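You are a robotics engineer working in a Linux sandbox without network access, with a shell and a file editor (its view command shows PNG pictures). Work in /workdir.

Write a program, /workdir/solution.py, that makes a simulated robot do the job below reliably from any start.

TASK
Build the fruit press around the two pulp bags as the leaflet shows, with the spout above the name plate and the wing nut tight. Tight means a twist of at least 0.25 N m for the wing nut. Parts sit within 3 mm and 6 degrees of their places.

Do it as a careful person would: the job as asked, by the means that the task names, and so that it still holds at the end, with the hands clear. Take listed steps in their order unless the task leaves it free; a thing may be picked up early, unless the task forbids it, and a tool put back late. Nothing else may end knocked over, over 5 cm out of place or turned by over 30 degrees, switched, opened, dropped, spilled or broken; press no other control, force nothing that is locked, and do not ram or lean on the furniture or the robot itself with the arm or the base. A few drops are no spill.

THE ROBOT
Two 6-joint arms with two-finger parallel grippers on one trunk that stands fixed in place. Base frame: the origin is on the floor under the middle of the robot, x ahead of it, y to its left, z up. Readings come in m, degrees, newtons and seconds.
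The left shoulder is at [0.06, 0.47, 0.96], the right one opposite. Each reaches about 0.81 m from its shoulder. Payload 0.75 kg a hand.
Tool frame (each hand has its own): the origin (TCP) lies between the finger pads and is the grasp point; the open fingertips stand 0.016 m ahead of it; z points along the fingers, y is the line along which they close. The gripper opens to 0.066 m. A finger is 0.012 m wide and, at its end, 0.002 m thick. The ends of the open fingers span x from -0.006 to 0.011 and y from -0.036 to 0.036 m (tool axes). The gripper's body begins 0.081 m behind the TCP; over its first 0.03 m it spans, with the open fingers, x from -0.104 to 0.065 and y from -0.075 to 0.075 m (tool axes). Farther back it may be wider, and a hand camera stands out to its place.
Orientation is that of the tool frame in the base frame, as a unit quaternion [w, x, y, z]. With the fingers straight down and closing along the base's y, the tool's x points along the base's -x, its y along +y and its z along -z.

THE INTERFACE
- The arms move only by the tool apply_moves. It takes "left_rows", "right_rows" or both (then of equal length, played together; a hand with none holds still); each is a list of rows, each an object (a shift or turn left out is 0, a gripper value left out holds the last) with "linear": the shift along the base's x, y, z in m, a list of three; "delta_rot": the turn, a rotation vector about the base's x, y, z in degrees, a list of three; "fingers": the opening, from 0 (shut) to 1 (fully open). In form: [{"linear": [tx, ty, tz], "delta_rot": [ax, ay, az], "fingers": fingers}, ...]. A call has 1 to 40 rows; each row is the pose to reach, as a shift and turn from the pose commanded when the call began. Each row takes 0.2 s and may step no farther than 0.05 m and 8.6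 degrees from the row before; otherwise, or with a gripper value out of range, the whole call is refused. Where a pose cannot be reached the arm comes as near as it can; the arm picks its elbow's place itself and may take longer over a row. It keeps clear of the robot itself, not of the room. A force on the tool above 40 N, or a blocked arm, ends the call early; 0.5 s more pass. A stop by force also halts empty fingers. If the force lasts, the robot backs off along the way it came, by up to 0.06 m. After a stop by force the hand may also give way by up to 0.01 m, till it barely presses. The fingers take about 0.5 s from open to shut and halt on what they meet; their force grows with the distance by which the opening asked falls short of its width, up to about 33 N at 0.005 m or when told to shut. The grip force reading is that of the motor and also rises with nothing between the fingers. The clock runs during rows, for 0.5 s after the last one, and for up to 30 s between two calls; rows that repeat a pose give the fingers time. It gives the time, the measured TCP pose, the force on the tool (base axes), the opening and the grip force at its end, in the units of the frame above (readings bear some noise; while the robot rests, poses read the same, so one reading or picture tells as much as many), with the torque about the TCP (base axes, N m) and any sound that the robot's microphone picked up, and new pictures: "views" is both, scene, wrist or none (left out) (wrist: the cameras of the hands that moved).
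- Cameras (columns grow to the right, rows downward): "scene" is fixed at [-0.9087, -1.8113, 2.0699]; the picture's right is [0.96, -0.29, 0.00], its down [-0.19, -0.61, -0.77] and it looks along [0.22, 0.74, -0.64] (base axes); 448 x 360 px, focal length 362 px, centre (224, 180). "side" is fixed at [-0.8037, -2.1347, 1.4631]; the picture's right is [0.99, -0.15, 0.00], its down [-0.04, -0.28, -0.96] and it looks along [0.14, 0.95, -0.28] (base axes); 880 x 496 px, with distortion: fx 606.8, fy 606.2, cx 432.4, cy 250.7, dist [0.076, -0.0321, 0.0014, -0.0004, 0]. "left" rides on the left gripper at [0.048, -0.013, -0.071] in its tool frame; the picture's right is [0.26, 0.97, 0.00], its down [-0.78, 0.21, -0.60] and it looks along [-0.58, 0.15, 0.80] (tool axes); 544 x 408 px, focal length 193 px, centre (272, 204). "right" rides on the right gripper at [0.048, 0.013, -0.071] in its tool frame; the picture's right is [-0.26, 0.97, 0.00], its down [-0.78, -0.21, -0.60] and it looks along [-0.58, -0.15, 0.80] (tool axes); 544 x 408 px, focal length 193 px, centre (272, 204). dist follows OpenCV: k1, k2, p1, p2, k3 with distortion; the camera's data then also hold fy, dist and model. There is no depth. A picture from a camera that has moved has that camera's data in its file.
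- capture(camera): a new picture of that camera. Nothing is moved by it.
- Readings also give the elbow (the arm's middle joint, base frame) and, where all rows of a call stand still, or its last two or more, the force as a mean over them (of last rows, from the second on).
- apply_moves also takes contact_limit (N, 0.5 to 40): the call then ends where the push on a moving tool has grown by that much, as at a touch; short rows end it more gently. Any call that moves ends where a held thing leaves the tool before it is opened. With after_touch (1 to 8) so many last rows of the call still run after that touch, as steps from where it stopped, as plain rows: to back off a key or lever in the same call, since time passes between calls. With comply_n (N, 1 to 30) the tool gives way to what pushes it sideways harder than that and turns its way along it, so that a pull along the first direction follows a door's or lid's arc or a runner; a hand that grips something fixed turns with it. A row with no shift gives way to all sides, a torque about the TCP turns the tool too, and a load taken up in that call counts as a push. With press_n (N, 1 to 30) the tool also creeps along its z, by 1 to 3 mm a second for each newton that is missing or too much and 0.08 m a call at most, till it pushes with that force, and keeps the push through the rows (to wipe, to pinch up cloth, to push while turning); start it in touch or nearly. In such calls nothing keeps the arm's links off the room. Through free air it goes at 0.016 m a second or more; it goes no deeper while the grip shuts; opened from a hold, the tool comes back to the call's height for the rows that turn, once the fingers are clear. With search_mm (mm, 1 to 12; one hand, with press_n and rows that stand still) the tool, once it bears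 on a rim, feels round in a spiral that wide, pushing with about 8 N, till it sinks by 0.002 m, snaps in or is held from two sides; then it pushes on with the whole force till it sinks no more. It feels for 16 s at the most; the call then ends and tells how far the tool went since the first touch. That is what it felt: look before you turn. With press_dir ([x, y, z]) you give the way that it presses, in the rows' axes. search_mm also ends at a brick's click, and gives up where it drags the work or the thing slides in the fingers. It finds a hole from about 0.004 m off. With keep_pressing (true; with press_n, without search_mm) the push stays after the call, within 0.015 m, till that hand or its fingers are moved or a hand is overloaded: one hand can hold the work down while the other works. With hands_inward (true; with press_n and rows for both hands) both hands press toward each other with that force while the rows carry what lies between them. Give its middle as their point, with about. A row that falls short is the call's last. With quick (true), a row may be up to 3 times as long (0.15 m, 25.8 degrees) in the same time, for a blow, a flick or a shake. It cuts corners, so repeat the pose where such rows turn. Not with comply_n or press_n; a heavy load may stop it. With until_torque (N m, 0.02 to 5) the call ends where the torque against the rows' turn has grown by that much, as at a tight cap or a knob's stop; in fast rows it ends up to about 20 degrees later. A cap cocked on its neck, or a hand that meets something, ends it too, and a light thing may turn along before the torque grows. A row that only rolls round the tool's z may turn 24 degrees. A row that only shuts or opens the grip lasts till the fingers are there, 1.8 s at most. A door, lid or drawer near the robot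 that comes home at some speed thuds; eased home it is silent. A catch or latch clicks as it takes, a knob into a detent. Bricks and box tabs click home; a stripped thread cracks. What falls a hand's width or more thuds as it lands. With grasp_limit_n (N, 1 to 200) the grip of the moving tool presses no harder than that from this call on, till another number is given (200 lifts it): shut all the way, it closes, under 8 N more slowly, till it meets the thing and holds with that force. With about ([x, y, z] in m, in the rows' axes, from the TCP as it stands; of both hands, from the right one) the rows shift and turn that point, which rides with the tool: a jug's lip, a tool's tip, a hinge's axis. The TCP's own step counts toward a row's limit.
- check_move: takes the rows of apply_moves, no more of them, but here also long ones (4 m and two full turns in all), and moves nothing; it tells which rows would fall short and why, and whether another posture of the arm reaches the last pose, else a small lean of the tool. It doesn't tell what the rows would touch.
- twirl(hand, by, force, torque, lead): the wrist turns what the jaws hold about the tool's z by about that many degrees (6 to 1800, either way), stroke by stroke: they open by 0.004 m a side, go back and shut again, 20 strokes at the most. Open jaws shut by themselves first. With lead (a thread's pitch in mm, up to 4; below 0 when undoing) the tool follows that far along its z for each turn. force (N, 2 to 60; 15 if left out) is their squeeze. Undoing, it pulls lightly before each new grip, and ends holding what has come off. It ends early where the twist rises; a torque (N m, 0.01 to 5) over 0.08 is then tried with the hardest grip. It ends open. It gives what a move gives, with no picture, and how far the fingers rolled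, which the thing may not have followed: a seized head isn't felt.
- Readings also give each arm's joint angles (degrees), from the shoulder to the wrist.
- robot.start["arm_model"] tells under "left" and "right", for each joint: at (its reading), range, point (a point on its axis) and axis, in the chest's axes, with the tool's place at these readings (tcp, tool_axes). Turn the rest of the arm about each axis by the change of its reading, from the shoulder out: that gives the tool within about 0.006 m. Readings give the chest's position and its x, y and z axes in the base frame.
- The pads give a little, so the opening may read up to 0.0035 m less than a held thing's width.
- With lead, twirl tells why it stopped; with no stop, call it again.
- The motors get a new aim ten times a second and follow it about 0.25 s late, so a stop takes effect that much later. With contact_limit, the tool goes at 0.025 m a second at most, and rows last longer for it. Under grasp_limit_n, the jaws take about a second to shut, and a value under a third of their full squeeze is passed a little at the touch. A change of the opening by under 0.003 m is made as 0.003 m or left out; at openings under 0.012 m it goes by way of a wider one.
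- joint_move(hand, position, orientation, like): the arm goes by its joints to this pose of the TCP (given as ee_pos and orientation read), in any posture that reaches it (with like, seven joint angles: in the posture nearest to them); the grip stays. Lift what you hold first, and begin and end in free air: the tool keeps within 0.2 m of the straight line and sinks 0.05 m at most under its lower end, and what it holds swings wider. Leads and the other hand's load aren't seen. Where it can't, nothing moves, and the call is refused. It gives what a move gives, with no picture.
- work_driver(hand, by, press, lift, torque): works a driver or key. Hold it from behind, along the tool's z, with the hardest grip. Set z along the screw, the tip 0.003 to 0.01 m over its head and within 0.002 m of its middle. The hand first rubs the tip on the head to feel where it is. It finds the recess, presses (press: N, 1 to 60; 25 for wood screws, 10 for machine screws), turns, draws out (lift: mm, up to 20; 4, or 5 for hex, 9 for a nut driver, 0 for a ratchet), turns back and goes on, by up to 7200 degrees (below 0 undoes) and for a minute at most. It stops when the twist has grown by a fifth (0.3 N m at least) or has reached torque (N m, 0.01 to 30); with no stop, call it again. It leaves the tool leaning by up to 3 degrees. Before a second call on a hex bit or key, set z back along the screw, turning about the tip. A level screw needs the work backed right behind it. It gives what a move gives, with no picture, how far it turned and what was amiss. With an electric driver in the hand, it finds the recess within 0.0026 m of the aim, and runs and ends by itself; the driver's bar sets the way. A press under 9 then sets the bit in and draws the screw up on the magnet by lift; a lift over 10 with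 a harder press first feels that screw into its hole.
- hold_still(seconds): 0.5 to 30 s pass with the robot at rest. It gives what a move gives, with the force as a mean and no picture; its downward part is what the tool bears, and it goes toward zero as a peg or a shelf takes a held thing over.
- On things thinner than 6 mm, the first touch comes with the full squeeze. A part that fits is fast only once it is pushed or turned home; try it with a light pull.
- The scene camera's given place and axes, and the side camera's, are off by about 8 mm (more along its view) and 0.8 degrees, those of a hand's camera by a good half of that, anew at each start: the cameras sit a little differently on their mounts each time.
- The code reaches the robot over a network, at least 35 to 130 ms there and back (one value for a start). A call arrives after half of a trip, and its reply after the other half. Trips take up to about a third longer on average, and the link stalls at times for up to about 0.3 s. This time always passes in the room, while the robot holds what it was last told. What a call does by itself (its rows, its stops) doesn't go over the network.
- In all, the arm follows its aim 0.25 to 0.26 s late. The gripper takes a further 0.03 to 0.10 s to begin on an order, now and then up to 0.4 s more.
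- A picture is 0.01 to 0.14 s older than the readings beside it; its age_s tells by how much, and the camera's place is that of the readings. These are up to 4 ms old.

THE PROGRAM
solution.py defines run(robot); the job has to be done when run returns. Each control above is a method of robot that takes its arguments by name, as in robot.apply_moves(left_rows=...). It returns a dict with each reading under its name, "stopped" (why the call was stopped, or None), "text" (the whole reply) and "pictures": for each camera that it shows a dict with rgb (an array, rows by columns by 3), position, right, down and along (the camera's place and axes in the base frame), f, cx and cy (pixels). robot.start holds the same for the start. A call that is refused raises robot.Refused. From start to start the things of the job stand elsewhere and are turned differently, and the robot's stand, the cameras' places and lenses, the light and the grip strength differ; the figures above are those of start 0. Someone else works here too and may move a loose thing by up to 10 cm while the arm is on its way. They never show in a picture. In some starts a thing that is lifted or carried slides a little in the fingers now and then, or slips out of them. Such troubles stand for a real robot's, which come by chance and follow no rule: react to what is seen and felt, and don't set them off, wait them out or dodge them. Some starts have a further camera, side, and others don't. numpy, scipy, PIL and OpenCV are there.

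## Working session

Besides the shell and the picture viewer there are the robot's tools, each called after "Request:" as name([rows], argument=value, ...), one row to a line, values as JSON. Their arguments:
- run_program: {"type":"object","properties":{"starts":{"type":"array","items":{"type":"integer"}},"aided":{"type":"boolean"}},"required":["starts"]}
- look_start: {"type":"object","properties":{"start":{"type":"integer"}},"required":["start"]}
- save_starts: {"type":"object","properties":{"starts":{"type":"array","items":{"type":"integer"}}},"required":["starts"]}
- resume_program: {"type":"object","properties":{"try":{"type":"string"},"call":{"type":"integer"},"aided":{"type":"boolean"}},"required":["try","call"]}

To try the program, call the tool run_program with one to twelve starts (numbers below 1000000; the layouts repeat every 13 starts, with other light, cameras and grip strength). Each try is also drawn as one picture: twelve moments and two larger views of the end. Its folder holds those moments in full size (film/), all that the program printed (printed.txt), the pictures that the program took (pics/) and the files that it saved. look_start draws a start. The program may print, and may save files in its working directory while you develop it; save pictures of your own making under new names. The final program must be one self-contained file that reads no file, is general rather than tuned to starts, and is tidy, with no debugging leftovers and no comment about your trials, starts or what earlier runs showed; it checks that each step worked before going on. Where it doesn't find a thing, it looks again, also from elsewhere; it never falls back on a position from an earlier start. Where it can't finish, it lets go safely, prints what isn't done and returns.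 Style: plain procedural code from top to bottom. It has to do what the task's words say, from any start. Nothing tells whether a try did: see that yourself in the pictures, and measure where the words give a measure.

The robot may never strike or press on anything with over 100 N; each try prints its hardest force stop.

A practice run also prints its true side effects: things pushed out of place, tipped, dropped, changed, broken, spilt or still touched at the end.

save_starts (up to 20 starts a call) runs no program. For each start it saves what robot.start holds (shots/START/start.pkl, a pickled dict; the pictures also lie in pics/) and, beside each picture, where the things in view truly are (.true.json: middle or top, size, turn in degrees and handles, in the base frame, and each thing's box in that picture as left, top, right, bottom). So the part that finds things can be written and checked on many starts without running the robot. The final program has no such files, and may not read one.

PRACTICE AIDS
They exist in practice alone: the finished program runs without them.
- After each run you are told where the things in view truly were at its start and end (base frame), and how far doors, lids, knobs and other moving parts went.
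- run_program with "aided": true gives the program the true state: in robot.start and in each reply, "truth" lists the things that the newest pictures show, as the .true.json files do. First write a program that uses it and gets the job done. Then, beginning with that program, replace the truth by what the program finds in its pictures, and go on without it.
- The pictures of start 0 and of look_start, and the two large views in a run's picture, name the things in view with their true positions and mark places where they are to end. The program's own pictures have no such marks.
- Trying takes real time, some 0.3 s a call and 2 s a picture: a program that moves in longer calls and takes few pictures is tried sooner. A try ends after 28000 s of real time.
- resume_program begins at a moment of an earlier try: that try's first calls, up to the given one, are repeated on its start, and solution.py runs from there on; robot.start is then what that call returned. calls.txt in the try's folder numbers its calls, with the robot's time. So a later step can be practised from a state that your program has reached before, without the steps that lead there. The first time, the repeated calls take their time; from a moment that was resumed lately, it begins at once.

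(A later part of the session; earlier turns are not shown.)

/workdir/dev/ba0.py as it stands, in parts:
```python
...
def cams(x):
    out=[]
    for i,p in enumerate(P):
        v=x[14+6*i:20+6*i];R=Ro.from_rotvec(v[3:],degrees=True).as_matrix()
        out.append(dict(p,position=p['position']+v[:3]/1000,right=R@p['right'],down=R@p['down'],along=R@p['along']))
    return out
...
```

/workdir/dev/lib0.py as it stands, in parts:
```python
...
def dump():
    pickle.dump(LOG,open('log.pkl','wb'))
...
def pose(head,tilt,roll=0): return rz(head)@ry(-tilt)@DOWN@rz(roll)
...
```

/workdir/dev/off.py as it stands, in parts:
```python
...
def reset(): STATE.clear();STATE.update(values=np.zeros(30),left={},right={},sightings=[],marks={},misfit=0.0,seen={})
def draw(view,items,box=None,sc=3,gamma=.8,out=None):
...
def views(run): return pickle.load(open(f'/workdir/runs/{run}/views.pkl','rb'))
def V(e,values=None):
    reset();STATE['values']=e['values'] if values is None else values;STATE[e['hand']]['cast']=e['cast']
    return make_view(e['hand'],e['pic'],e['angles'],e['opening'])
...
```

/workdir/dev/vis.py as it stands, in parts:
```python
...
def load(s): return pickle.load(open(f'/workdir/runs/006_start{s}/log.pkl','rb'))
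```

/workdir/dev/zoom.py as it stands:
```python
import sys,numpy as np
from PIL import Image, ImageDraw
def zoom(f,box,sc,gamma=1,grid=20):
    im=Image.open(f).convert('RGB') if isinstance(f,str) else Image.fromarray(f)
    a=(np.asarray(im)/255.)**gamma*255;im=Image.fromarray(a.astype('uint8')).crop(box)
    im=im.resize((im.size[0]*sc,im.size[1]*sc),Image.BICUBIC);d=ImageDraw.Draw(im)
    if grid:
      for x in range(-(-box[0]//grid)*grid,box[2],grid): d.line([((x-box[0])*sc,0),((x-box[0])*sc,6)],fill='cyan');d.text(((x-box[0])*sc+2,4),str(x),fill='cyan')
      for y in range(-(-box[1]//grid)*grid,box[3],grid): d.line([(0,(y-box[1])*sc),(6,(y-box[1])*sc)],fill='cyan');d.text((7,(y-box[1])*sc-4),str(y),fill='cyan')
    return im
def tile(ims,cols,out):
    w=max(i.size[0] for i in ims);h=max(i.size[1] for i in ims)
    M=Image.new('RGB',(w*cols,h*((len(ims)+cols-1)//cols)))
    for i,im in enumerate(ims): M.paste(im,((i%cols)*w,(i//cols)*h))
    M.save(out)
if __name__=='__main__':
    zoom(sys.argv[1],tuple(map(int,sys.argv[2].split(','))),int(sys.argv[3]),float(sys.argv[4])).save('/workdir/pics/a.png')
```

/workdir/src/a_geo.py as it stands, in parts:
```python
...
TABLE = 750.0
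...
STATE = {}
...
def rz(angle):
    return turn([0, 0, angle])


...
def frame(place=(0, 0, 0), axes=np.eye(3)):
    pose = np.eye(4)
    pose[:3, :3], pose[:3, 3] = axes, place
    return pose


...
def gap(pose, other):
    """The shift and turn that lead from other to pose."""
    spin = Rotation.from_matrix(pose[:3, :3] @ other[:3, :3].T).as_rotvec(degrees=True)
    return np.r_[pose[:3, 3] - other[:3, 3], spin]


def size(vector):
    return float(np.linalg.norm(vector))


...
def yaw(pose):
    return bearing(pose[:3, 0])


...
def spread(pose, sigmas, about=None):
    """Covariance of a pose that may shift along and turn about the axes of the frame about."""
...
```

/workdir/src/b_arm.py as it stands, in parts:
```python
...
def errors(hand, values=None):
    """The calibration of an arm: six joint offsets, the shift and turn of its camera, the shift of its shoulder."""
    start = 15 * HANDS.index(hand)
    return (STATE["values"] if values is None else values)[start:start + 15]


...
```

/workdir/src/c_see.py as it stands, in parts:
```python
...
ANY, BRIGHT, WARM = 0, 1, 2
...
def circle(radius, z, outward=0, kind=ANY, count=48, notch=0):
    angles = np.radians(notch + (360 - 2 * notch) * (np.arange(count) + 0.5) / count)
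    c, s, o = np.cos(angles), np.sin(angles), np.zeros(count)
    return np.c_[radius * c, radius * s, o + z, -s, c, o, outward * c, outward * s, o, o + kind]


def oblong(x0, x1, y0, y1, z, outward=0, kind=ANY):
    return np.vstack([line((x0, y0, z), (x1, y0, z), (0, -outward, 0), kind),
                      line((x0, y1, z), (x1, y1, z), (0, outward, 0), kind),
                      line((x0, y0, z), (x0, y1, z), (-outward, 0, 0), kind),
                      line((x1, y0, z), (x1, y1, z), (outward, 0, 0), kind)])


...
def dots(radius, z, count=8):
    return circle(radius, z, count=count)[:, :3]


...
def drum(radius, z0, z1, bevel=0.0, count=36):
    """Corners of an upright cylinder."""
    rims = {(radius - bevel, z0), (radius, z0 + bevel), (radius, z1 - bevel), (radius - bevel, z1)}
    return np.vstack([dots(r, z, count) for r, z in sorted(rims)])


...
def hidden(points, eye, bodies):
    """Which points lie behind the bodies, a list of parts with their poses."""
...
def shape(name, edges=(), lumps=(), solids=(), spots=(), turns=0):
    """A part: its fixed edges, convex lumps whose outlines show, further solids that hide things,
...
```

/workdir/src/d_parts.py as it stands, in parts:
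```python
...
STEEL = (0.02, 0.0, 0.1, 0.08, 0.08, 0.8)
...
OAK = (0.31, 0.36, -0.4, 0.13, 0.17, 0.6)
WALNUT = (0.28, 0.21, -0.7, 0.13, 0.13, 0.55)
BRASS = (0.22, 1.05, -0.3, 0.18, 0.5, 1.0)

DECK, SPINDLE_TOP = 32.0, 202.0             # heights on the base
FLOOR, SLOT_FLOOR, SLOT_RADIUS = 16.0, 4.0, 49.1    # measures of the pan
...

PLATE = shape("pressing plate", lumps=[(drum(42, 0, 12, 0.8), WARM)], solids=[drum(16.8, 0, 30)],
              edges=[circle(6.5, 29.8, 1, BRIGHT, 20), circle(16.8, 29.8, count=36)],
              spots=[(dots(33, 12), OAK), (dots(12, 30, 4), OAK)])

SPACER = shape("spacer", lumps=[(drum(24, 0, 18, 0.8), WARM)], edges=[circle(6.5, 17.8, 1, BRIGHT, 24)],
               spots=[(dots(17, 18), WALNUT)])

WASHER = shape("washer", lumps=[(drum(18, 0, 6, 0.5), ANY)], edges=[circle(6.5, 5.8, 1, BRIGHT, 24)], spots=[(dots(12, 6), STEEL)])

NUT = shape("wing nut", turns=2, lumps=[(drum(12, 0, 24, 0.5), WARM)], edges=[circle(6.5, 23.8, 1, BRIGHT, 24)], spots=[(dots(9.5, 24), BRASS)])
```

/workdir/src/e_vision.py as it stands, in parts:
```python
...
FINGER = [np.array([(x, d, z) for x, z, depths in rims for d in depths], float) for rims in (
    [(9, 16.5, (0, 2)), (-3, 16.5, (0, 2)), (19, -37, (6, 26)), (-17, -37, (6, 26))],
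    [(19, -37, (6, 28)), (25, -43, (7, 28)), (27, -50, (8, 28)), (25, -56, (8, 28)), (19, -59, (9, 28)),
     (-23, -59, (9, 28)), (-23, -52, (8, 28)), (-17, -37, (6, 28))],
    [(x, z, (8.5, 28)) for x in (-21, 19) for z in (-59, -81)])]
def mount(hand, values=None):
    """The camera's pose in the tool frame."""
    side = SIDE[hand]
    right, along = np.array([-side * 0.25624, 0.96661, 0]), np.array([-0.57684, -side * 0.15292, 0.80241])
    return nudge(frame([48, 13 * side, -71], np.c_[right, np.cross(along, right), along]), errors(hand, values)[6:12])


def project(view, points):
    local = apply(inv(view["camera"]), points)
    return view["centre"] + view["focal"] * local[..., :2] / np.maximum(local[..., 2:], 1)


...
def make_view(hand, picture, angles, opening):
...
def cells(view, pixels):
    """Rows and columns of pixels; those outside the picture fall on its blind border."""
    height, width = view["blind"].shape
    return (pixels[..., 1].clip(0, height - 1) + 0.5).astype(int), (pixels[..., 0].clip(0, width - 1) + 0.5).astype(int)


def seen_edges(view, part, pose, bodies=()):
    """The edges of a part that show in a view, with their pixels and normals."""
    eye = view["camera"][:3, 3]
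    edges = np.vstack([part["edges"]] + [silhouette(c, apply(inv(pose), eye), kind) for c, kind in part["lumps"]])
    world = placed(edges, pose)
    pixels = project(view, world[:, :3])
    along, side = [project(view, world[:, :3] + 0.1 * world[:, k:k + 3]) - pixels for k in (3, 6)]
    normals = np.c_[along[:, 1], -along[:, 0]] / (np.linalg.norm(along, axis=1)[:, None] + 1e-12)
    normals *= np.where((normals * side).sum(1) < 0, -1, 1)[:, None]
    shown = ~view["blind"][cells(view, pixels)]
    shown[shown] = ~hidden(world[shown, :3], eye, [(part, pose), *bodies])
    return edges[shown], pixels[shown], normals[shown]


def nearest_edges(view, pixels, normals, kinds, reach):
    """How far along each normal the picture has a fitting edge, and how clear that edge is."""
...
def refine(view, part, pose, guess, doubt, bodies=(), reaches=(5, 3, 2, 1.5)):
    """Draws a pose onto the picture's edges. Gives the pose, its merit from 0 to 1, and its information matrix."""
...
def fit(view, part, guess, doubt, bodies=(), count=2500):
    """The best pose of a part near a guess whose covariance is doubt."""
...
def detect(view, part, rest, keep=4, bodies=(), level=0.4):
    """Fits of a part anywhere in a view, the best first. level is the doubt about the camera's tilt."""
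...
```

View /workdir/pics/a.png

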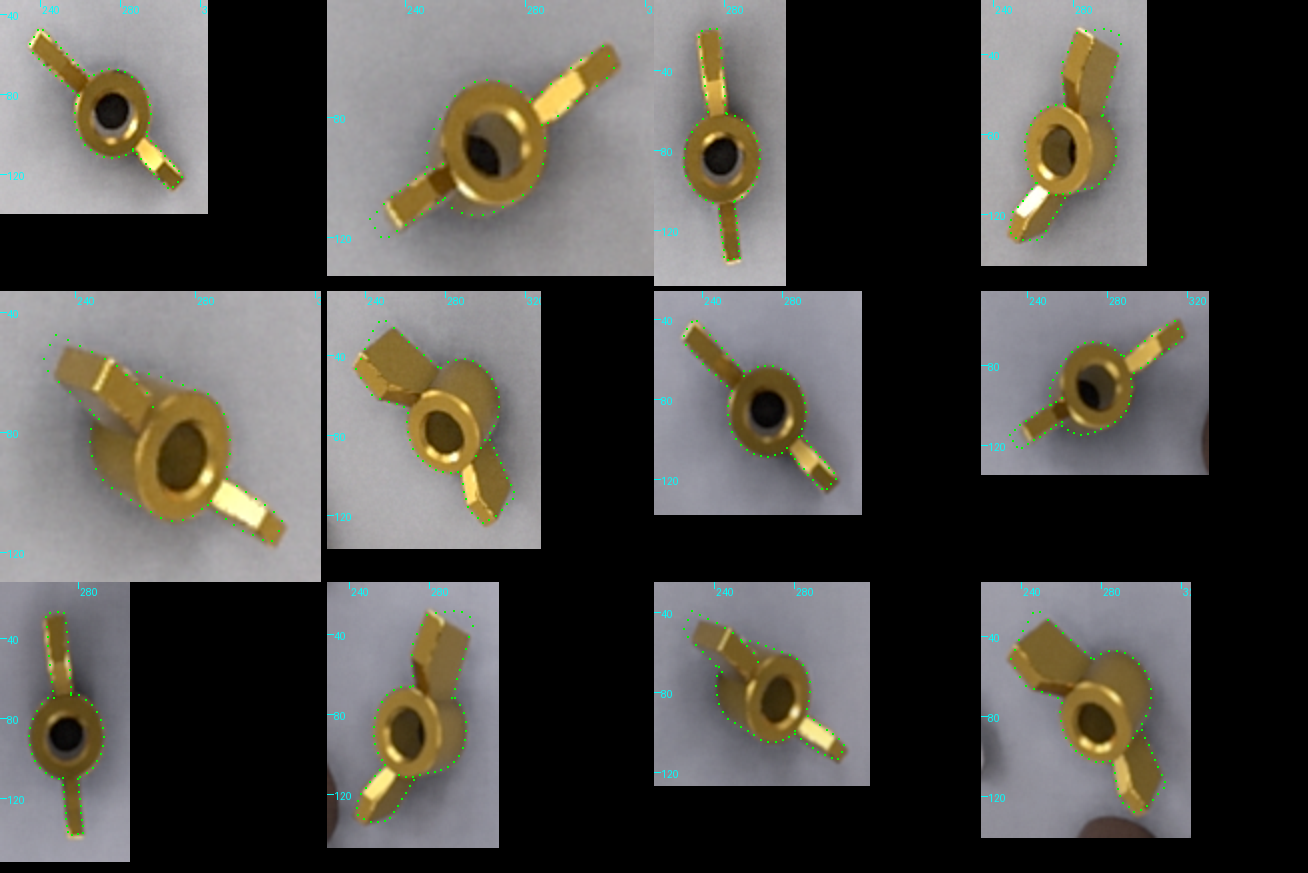

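```bash
cd /workdir && python - <<'E'
import re
s=open('src/e_vision.py').read()
s=s.replace('''    shown[shown] = ~hidden(world[shown, :3], eye, [(part, pose), *bodies])
''','''    world[:len(part["edges"]), :3] += 1.5 * pose[:3, 2]     # edges at the foot of a chamfer still show
    shown[shown] = ~hidden(world[shown, :3], eye, [(part, pose), *bodies])
''')
open('src/e_vision.py','w').write(s)
E
cd dev && cat > n3.py <<'E'
from off import *
def nut(p):
    R,H,r1,z1,rh,zh=p
    wing=np.array([(r,y,z) for r,z in ((R-1,4),(r1,z1),(28,27),(21,29),(R-1,19.5)) for y in (-2.6,2.6)])
    return shape("wing nut",turns=2,lumps=[(drum(R,0,H,0.6),WARM),(wing,WARM),(wing*[-1,1,1],WARM)],edges=[circle(rh,H-zh,1,BRIGHT,24)],spots=[(dots(9.5,H),BRASS),(np.array([(s*r,0,z) for s in (-1,1) for r,z in ((21,29),(27,27.5))]),BRASS)])
def washer(p):
    R,H,b,rh,zh=p
    return shape("washer",lumps=[(drum(R,0,H,b),ANY)],edges=[circle(rh,H-zh,1,BRIGHT,24)],spots=[(dots(12,H),STEEL)])
def go(mk,p,sc,sets,out):
  D=[];p=np.array(p,float)
  for run,rng in sets:
    W=views(run);X=None
    for i in rng:
        v=V(W[i])
        if X is None: X=detect(v,mk(p),frame([0,0,TABLE]),4)[0]['pose'];X=frame([*X[:2,3],TABLE],rz(yaw(X)))
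        if v['blind'][cells(v,project(v,X[:3,3]))]: continue
        f=fit(v,mk(p),X,spread(X,[2,2,.7,.4,.4,3]));D.append([v,X,f['pose']])
  def score(p,upd=False):
    P=mk(p);s=0
    for d in D:
        f=refine(d[0],P,d[2],d[1],spread(d[1],[1,1,.3,.1,.1,1]),reaches=(3,1.5));s+=f['merit']
        if upd: d[2]=f['pose']
    return s/len(D)
  best=score(p,1)
  for st in (2,1,1,.5,.25):
    for k in range(len(p)):
        for sg in (1,-1):
            while 1:
                q=p.copy();q[k]+=sg*st*sc[k]
                if q[-1]>1.7 or q.min()<0: break
                s=score(q)
                if s>best: best,p=s,q
                else: break
    best=score(p,1);print(st,best,p)
  print(np.array([gap(d[2],d[1])[:2] for d in D]).T)
  tile([draw(d[0],[(mk(p),d[2])],out=(330,300)) for d in D[:12]],4,out)
go(nut,[12,20,27.5,11,6.2,1.2],[.4,1,1,1,.3,.4],(('008_start0',range(27,34)),('008_start8',range(27,34))),'../pics/b.png')
go(washer,[19,7,.6,6.5,1.2],[.4,1,.4,.3,.4],(('008_start0',range(35,42)),('008_start8',range(35,42)),('008_start5',range(36,43))),'../pics/a.png')
E
time python n3.py
```

```text
2 0.5868995900418251 [12.  20.  27.5 11.   6.2  1.2]
1 0.5898275428547434 [12.  20.  28.5 12.   6.2  1.2]
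1 0.5906497564651739 [12.  20.  28.5 11.   6.2  1.2]
0.5 0.6027118332981413 [12.   20.   28.   11.    6.35  1.4 ]
0.25 0.6050299029167482 [11.9  20.   28.   11.    6.35  1.4 ]
[[ 0.02 -0.47  0.54  0.52 -0.54 -0.33 -0.04 -0.36 -0.09  0.14 -0.22 -0.55]
 [ 0.03  0.62  0.87 -0.22  0.11 -0.13 -0.06  0.22  0.84  0.81 -0.01  0.39]]
2 0.5474114726878269 [19.   9.   0.6  6.5  1.2]
1 0.5647143851338058 [19.   8.   0.2  6.5  1.2]
1 0.5652719155956658 [19.   8.   0.2  6.5  1.2]
0.5 0.5653063266862872 [19.   8.   0.2  6.5  1.2]
0.25 0.5664237615134958 [19.    8.    0.2   6.58  1.2 ]
[[ 0.09 -0.37  0.68  0.53 -0.08  0.1   0.    0.16  0.26  0.59 -0.12 -0.12 -0.16 -0.46 -0.34  0.65 -0.06  0.63]
 [ 0.34  0.29  1.44 -0.   -0.16 -0.03  0.17 -0.38  0.7  -0.05 -0.73 -0.44 -0.19  0.63  0.98  0.22  0.41 -0.25]]
real	0m20.468s
user	0m19.153s
sys	0m0.997s
```

View /workdir/pics/a.png

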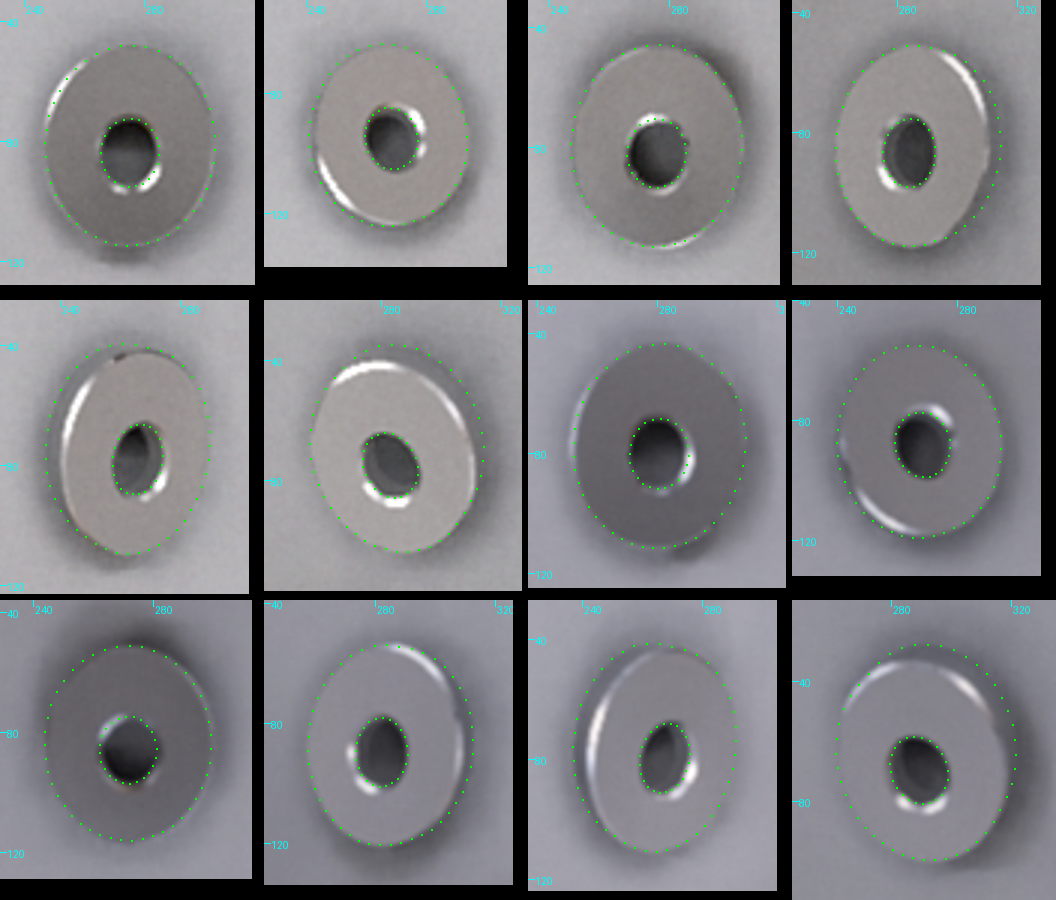

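```bash
cd /workdir && python - <<'E'
s=open('src/d_parts.py').read()
i=s.index('PLATE = shape("pressing')
s=s[:i]+'''PLATE = shape("pressing plate", lumps=[(drum(42, 0, 12, 0.8), WARM)], solids=[drum(16.8, 0, 30)],
              edges=[bore(30), circle(16.8, 29.8, count=36)], spots=[(dots(33, 12), OAK), (dots(12, 30, 4), OAK)])

SPACER = shape("spacer", lumps=[(drum(24, 0, 18, 0.8), WARM)], edges=[bore(18)], spots=[(dots(17, 18), WALNUT)])

WASHER = shape("washer", solids=[drum(19, 0, 8, 0.5)], edges=[bore(8), circle(18.9, 7.7, count=30)],
               spots=[(dots(12, 8), STEEL), (dots(2.5, 8, 5), SHADE)])

WING = np.array([(x, y, z) for x, z in ((11, 4), (28, 11), (28, 27), (21, 29), (11, 19.5)) for y in (-2.6, 2.6)])
NUT = shape("wing nut", turns=2, lumps=[(drum(12, 0, 20, 0.6), WARM), (WING, WARM), (WING * [-1, 1, 1], WARM)], edges=[bore(20)],
            spots=[(np.vstack([dots(10, 20, 4), [(x, 0, 29) for x in (-25, -19, 19, 25)]]), BRASS)])

'''
s=s.replace('BRASS = (0.22, 1.05, -0.3, 0.18, 0.5, 1.0)\n','BRASS = (0.22, 1.05, -0.3, 0.18, 0.5, 1.0)\nSHADE = (0.0, 0.0, -1.2, 0.15, 0.15, 0.8)\n')
open('src/d_parts.py','w').write(s)
s=open('src/c_see.py').read()
s=s.replace('''def oblong(''','''def bore(top):
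    """The edge of a chamfered hole for the spindle."""
    return circle(6.5, top - 1.2, 1, BRIGHT, 24)


def oblong(''')
open('src/c_see.py','w').write(s)
E
cd dev && cat > g1.py <<'E'
from off import *
ims=[]
def jaws(o): return shape("fingers",lumps=[((c+[0,o/2,0])*[1,s,1],ANY) for s in (-1,1) for c in FINGER[:1]])
for run,i in (('008_start0',34),('008_start8',34),('008_start5',19),('008_start3',3)):
    W=views(run);v=V(W[i]);print(v['opening'],errors(v['hand'])[6:12])
    ims.append(draw(v,[(jaws(v['opening']),v['tool'])],(110,170,440,408),2,.5))
tile(ims,2,'../pics/a.png')
E
python g1.py
```

```text
66.0 [ 9.48  5.76 -2.49 -0.05 -0.06 -0.02]
65.9 [-4.54  3.92 -1.86 -0.02 -0.27 -0.01]
66.10000000000001 [-1.    4.19  6.66  0.13 -0.21 -0.03]
66.10000000000001 [-4.25  7.51  6.42 -0.01  0.24 -0.03]
```

View /workdir/pics/a.png

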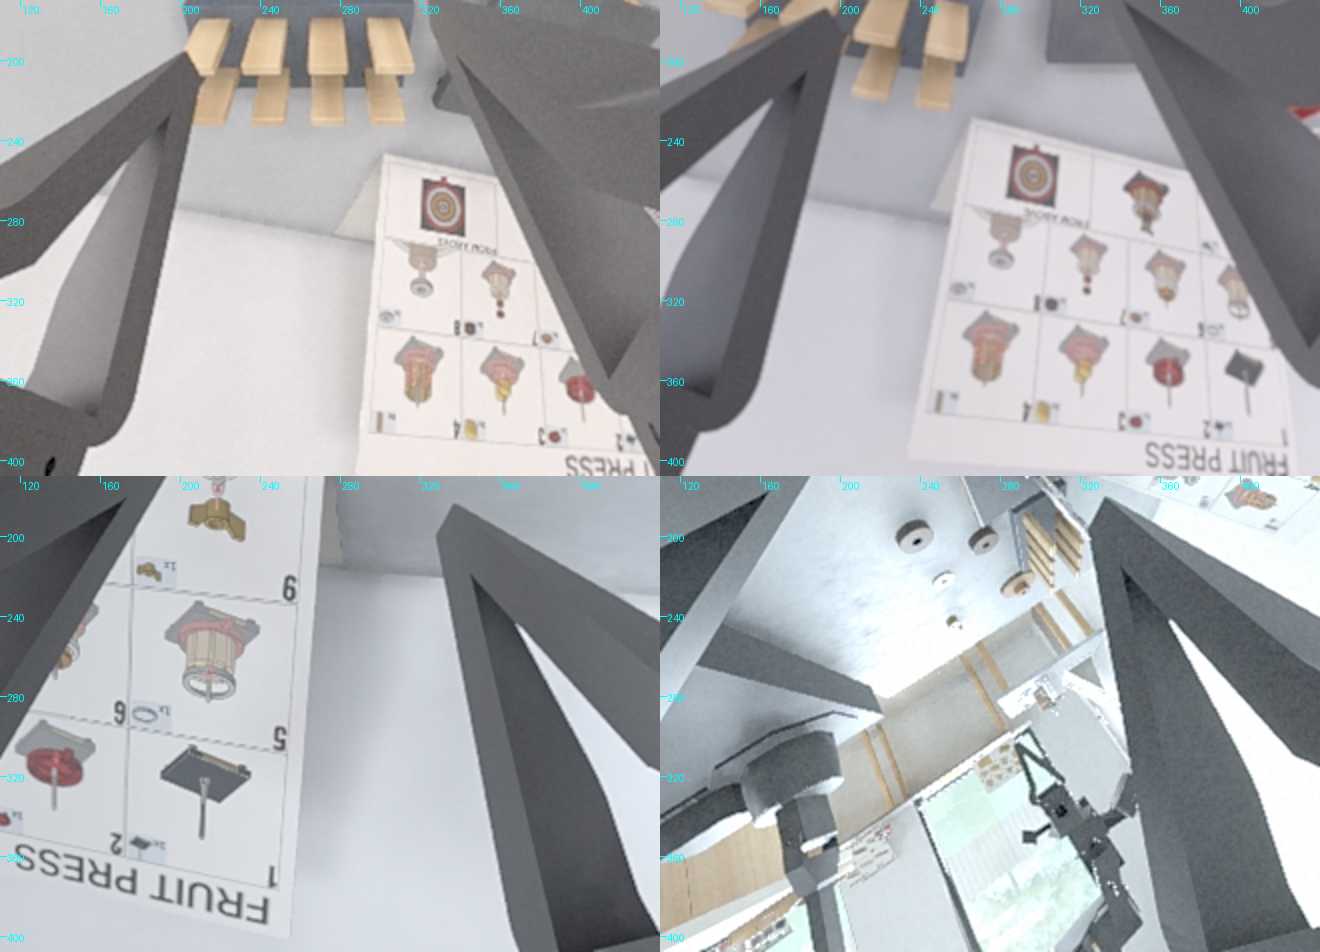

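```bash
cd /workdir/dev && grep -n "def load" -A8 vis.py; grep -n "def qof" -A5 vis.py; grep -n "def truth_pose" -A12 vis.py; cat t2.py | head -30
```

```text
231:def load(s): return pickle.load(open(f'/workdir/runs/006_start{s}/log.pkl','rb'))
212:def qof(e):
213-    h=e['cam'];T=tool(e['after'],h);T[:3,3]=(T[:3,3]+2*tool(e['last'],h)[:3,3])/3;T[:3,:3]=view_of(e['pic'])['cam'][:3,:3]@nominal(h)[:3,:3].T
214-    return ik(h,T)
215-def finger_parts(op):
216-    out=[]
217-    for s in (-1,1):
185:def truth_pose(e,name,i=0):
186-    t=[t for t in e['r']['truth'] if t['name']==name][i];c=np.array(t['centre'])*1000;c[2]=t['foot_top_z'][0]*1000
187-    if name in('juice pan','press base'):
188-        R=rz(t['yaw']-90);return frame(c-R@[11.5*(name=='juice pan'),0,0],R)
189-    return frame(c,rz(t['yaw']))
190-SIDE={'left':-1,'right':1}
191-def chain(h,q):
192-    s=SIDE[h];A=rz(s*q[0]);B=A@ry(q[1]+q[2]);C=B@rz(s*q[3]);R=C@ry(q[4])@rz(s*q[5])
193-    sh=np.array([60,-470*s,960.]);el=sh+305.86*(A@ry(q[1]+11.227))[:,2];wr=el+300*B[:,2]
194-    return frame(wr+199.7*R[:,2],R),np.array([sh,sh,el,wr,wr,wr]),np.array([[0,0,s],A[:,1],A[:,1],s*B[:,2],C[:,1],s*R[:,2]])
195-def joints(r,h): return np.array(r[h+'_joint angles'])[[0,1,3,4,5,6]]
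196-def tool(r,h):
197-    q=r[h+'_orientation'];return frame(np.array(r[h+'_ee_pos'])*1000,Rotation.from_quat(q[1:]+q[:1]).as_matrix())
import vis
from off import *
C={'right':pickle.load(open('c4.pkl','rb')),'left':pickle.load(open('c3.pkl','rb'))};OUT={}
for s in (0,3,5,8):
    reset();L=vis.load(s);D=[]
    for h in HANDS: errors(h)[:]=np.r_[C[h][s][0],gap(C[h][s][1],mount(h))]
    for e,pe in zip(L[1:],L):
        v=make_view(e['cam'],e['pic'],vis.qof(e),e['after'][e['cam']+'_opening']*1000)
        for part,tn in ((PAN,'juice pan'),(BASE,'press base'),(HOOP,'basket hoop'),(FULL_RACK,'basket stave'),(PLATE,'pressing plate'),(SPACER,'spacer block')):
            Ts=[vis.truth_pose(e,tn,i) for i in range(sum(t['name']==tn for t in e['r']['truth']))]
            if part is FULL_RACK:
                if len(Ts)<8: continue
                T=np.mean(Ts,0);T[2,3]=750;T[:3,:3]=Ts[0][:3,:3];Ts=[T]
            for T in Ts:
                if size(T[:3,3]-v['camera'][:3,3])>380 or v['blind'][cells(v,project(v,apply(T,part['corners'])))].mean()>.35: continue
                f=fit(v,part,T,spread(T,[5,5,3,.5,.5,1]),count=600)
                if f['merit']>.45: D.append((e['cam'],v['angles'],part['name'],T,v['camera'],f,np.sign(v['angles']-vis.qof(pe))))
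    OUT[s]=D;print(s,len(D))
pickle.dump(OUT,open('t2.pkl','wb'))
```

```bash
cd /workdir/dev && cat > g2.py <<'E'
import vis
from off import *
import collections
OUT={}
for s in (0,3,5,8):
    L=vis.load(s);W=views(f'008_start{s}');G=collections.defaultdict(list)
    for e in L[1:]: G[e['cam'],int(round(e['after'][e['cam']+'_opening']*1000/3))].append((e['pic'],e['after'][e['cam']+'_opening']*1000))
    print(s,{k:len(v) for k,v in G.items()})
    for (h,_),g in G.items():
        if len(g)<1: continue
        A=np.array([p['rgb'] for p,o in g[:25]],np.float32)
        OUT[s,h,round(np.mean([o for p,o in g]),1)]=(dict(g[0][0],rgb=np.median(A,0)),W[-1]['values'],len(g))
pickle.dump(OUT,open('g2.pkl','wb'))
K=[k for k in OUT if k[0]==0][:12];print(K)
tile([zoom(OUT[k][0]['rgb'].astype('uint8'),(0,120,544,408),1,.6,0) for k in K],3,'../pics/a.png')
E
python g2.py
```

```text
0 {('left', 22): 20, ('left', 15): 3, ('left', 9): 4, ('left', 3): 4, ('left', 16): 1, ('right', 22): 18, ('right', 15): 3, ('right', 9): 4, ('right', 3): 3, ('right', 16): 1, ('right', 4): 1}
3 {('left', 22): 20, ('left', 15): 4, ('left', 9): 4, ('left', 3): 3, ('left', 4): 1, ('right', 22): 18, ('right', 15): 2, ('right', 9): 4, ('right', 3): 4, ('right', 16): 2}
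5 {('left', 22): 20, ('left', 15): 4, ('left', 9): 4, ('left', 3): 4, ('right', 22): 18, ('right', 15): 4, ('right', 9): 4, ('right', 3): 4}
8 {('left', 22): 20, ('left', 15): 3, ('left', 9): 4, ('left', 3): 4, ('left', 16): 1, ('right', 22): 18, ('right', 15): 3, ('right', 9): 4, ('right', 3): 4, ('right', 16): 1}
[(0, 'left', np.float64(65.9)), (0, 'left', np.float64(46.0)), (0, 'left', np.float64(26.2)), (0, 'left', np.float64(9.5)), (0, 'left', np.float64(46.6)), (0, 'right', np.float64(65.7)), (0, 'right', np.float64(46.3)), (0, 'right', np.float64(26.4)), (0, 'right', np.float64(9.7)), (0, 'right', np.float64(46.6)), (0, 'right', np.float64(10.6))]
```

View /workdir/pics/a.png

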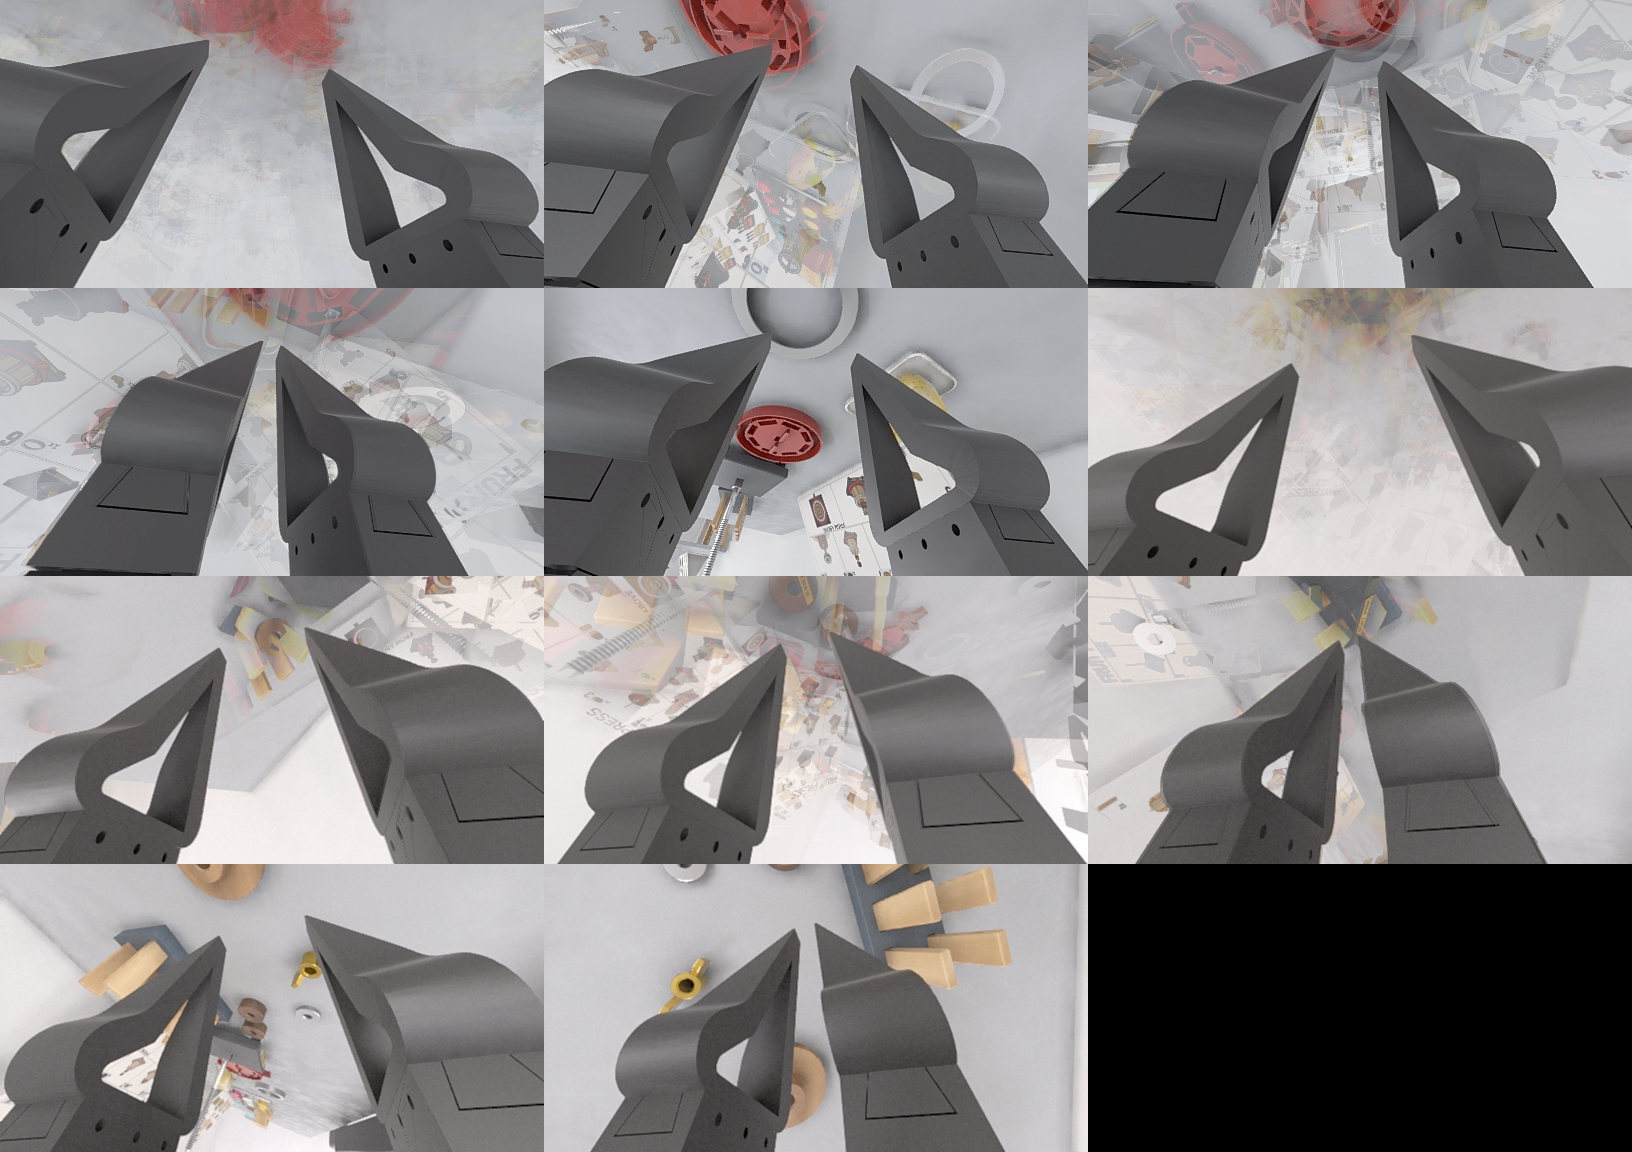

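```bash
cd /workdir/dev && cat > g3.py <<'E'
from off import *
OUT=pickle.load(open('g2.pkl','rb'))
def tip(p):
    zt,x0,x1,t,xa,xb,d0,d1,d00=p
    return np.array([(x,d,z) for x,z,ds in [(x1,zt,(d00,t)),(x0,zt,(d00,t)),(xb,-37,(d0,d1)),(xa,-37,(d0,d1))] for d in ds])
def jaws(p,o): return shape("fingers",lumps=[((tip(p)+[0,o/2,0])*[1,s,1],ANY) for s in (-1,1)])
p0=np.array([16.5,-3,9,2,-17,19,6,26,0.]);p=p0.copy()
D=[];INST=sorted({k[:2] for k in OUT});M0={}
for (s,h,o),(pic,val,n) in OUT.items():
    if n<2: continue
    reset();STATE['values']=val;v=make_view(h,pic,np.array([0,10,80,0,80,0.]),o);v['blind'][1:-1,1:-1]=False
    M0[s,h]=errors(h)[6:12].copy();D.append((INST.index((s,h)),h,o,v))
m0=np.array([M0[k] for k in INST]);m=m0.copy()
def cam(h,mm): return mount(h,np.tile(np.r_[np.zeros(6),mm,0,0,0],2))
for reach in (8,6,4,3,2,2):
    obs=[]
    for i,h,o,v in D:
        v['camera']=cam(h,m[i]);eye=v['camera'][:3,3]
        for s in (-1,1):
            C=(tip(p)+[0,o/2,0])*[1,s,1];U=project(v,C);H=cv2.convexHull(U.astype('f4'),returnPoints=False)[:,0]
            for a,b in zip(H,np.roll(H,1)):
                n=int(size(U[a]-U[b])/3)
                if n<1 or (a>3 and b>3): continue
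                t=(np.arange(n)+.5)/n;X=C[a]+t[:,None]*(C[b]-C[a]);k=X[:,2]>-28;t=t[k];X=X[k];u=project(v,X)
                d=U[b]-U[a];N=np.tile([d[1],-d[0]]/np.hypot(*d),(len(t),1))
                off,cl=nearest_edges(v,u,N,np.zeros(len(t)),reach);obs.append((i,h,o,v,s,a,b,t,u+off[:,None]*N,N,cl))
    def res(x):
        pp=x[:9];mm=x[9:].reshape(-1,6);T=tip(pp);cams=[cam(k[1],q) for k,q in zip(INST,mm)];r=[]
        for i,h,o,v,s,a,b,t,u,N,cl in obs:
            C=(T+[0,o/2,0])*[1,s,1];v['camera']=cams[i]
            r.append(cl*((project(v,C[a]+t[:,None]*(C[b]-C[a]))-u)*N).sum(1)*2)
        return np.r_[np.concatenate(r),((mm-m0*[1,1,1,0,0,0])/[1,1,3,.3,.3,.3]).ravel()]
    o_=least_squares(res,np.r_[p,m.ravel()],loss='soft_l1',max_nfev=12);p=o_.x[:9];m=o_.x[9:].reshape(-1,6)
    print(reach,p,np.median(np.abs(o_.fun))/2)
for k,a,b in zip(INST,m,m0): print(k,a,a-b)
E
time python g3.py
```

```text
8 [ 15.92  -1.99   8.49   1.61 -18.12  18.85   4.73  25.51   0.27] 0.19260319288228211
6 [ 15.25  -1.12   8.62   2.03 -19.74  19.08   5.16  24.96  -0.01] 0.11216559003292145
4 [ 15.02  -1.09   8.72   1.83 -19.7   18.98   5.15  24.94  -0.01] 0.10929779556815339
3 [ 15.04  -1.08   8.73   1.82 -19.72  18.98   5.16  24.96  -0.01] 0.10862477909487916
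2 [ 15.02  -1.07   8.73   1.82 -19.7   18.98   5.15  24.96  -0.01] 0.10860780389394359
2 [ 15.02  -1.08   8.72   1.82 -19.7   18.98   5.15  24.96  -0.01] 0.10897237499060929
(0, 'left') [ 8.3   0.41 -6.01  0.09  0.1  -0.04] [ 0.35 -0.1  -2.02  0.    0.12 -0.02]
(0, 'right') [ 8.85  5.75 -2.66 -0.1   0.15 -0.25] [-0.63 -0.01 -0.17 -0.05  0.21 -0.24]
(3, 'left') [-2.83  6.49  5.95 -0.13  0.06 -0.19] [ 0.56  0.08  0.31  0.02  0.02 -0.17]
(3, 'right') [ 4.14 -0.89 -0.32  0.28 -0.05 -0.01] [ 0.26 -0.65  2.85 -0.1   0.1  -0.03]
(5, 'left') [-1.75  3.92  6.07  0.11  0.01 -0.36] [-0.75 -0.27 -0.59 -0.02  0.22 -0.33]
(5, 'right') [ 1.77 -1.33 -6.38 -0.12  0.24 -0.28] [ 0.13  0.55 -0.02  0.08  0.05 -0.3 ]
(8, 'left') [ 3.13  7.03  0.3   0.14  0.18 -0.41] [ 0.11  0.64 -0.49  0.08  0.07 -0.36]
(8, 'right') [-4.71  4.07 -1.31 -0.02 -0.16 -0.21] [-0.17  0.15  0.55  0.    0.11 -0.2 ]
real	0m18.071s
user	0m20.948s
sys	0m0.311s
```

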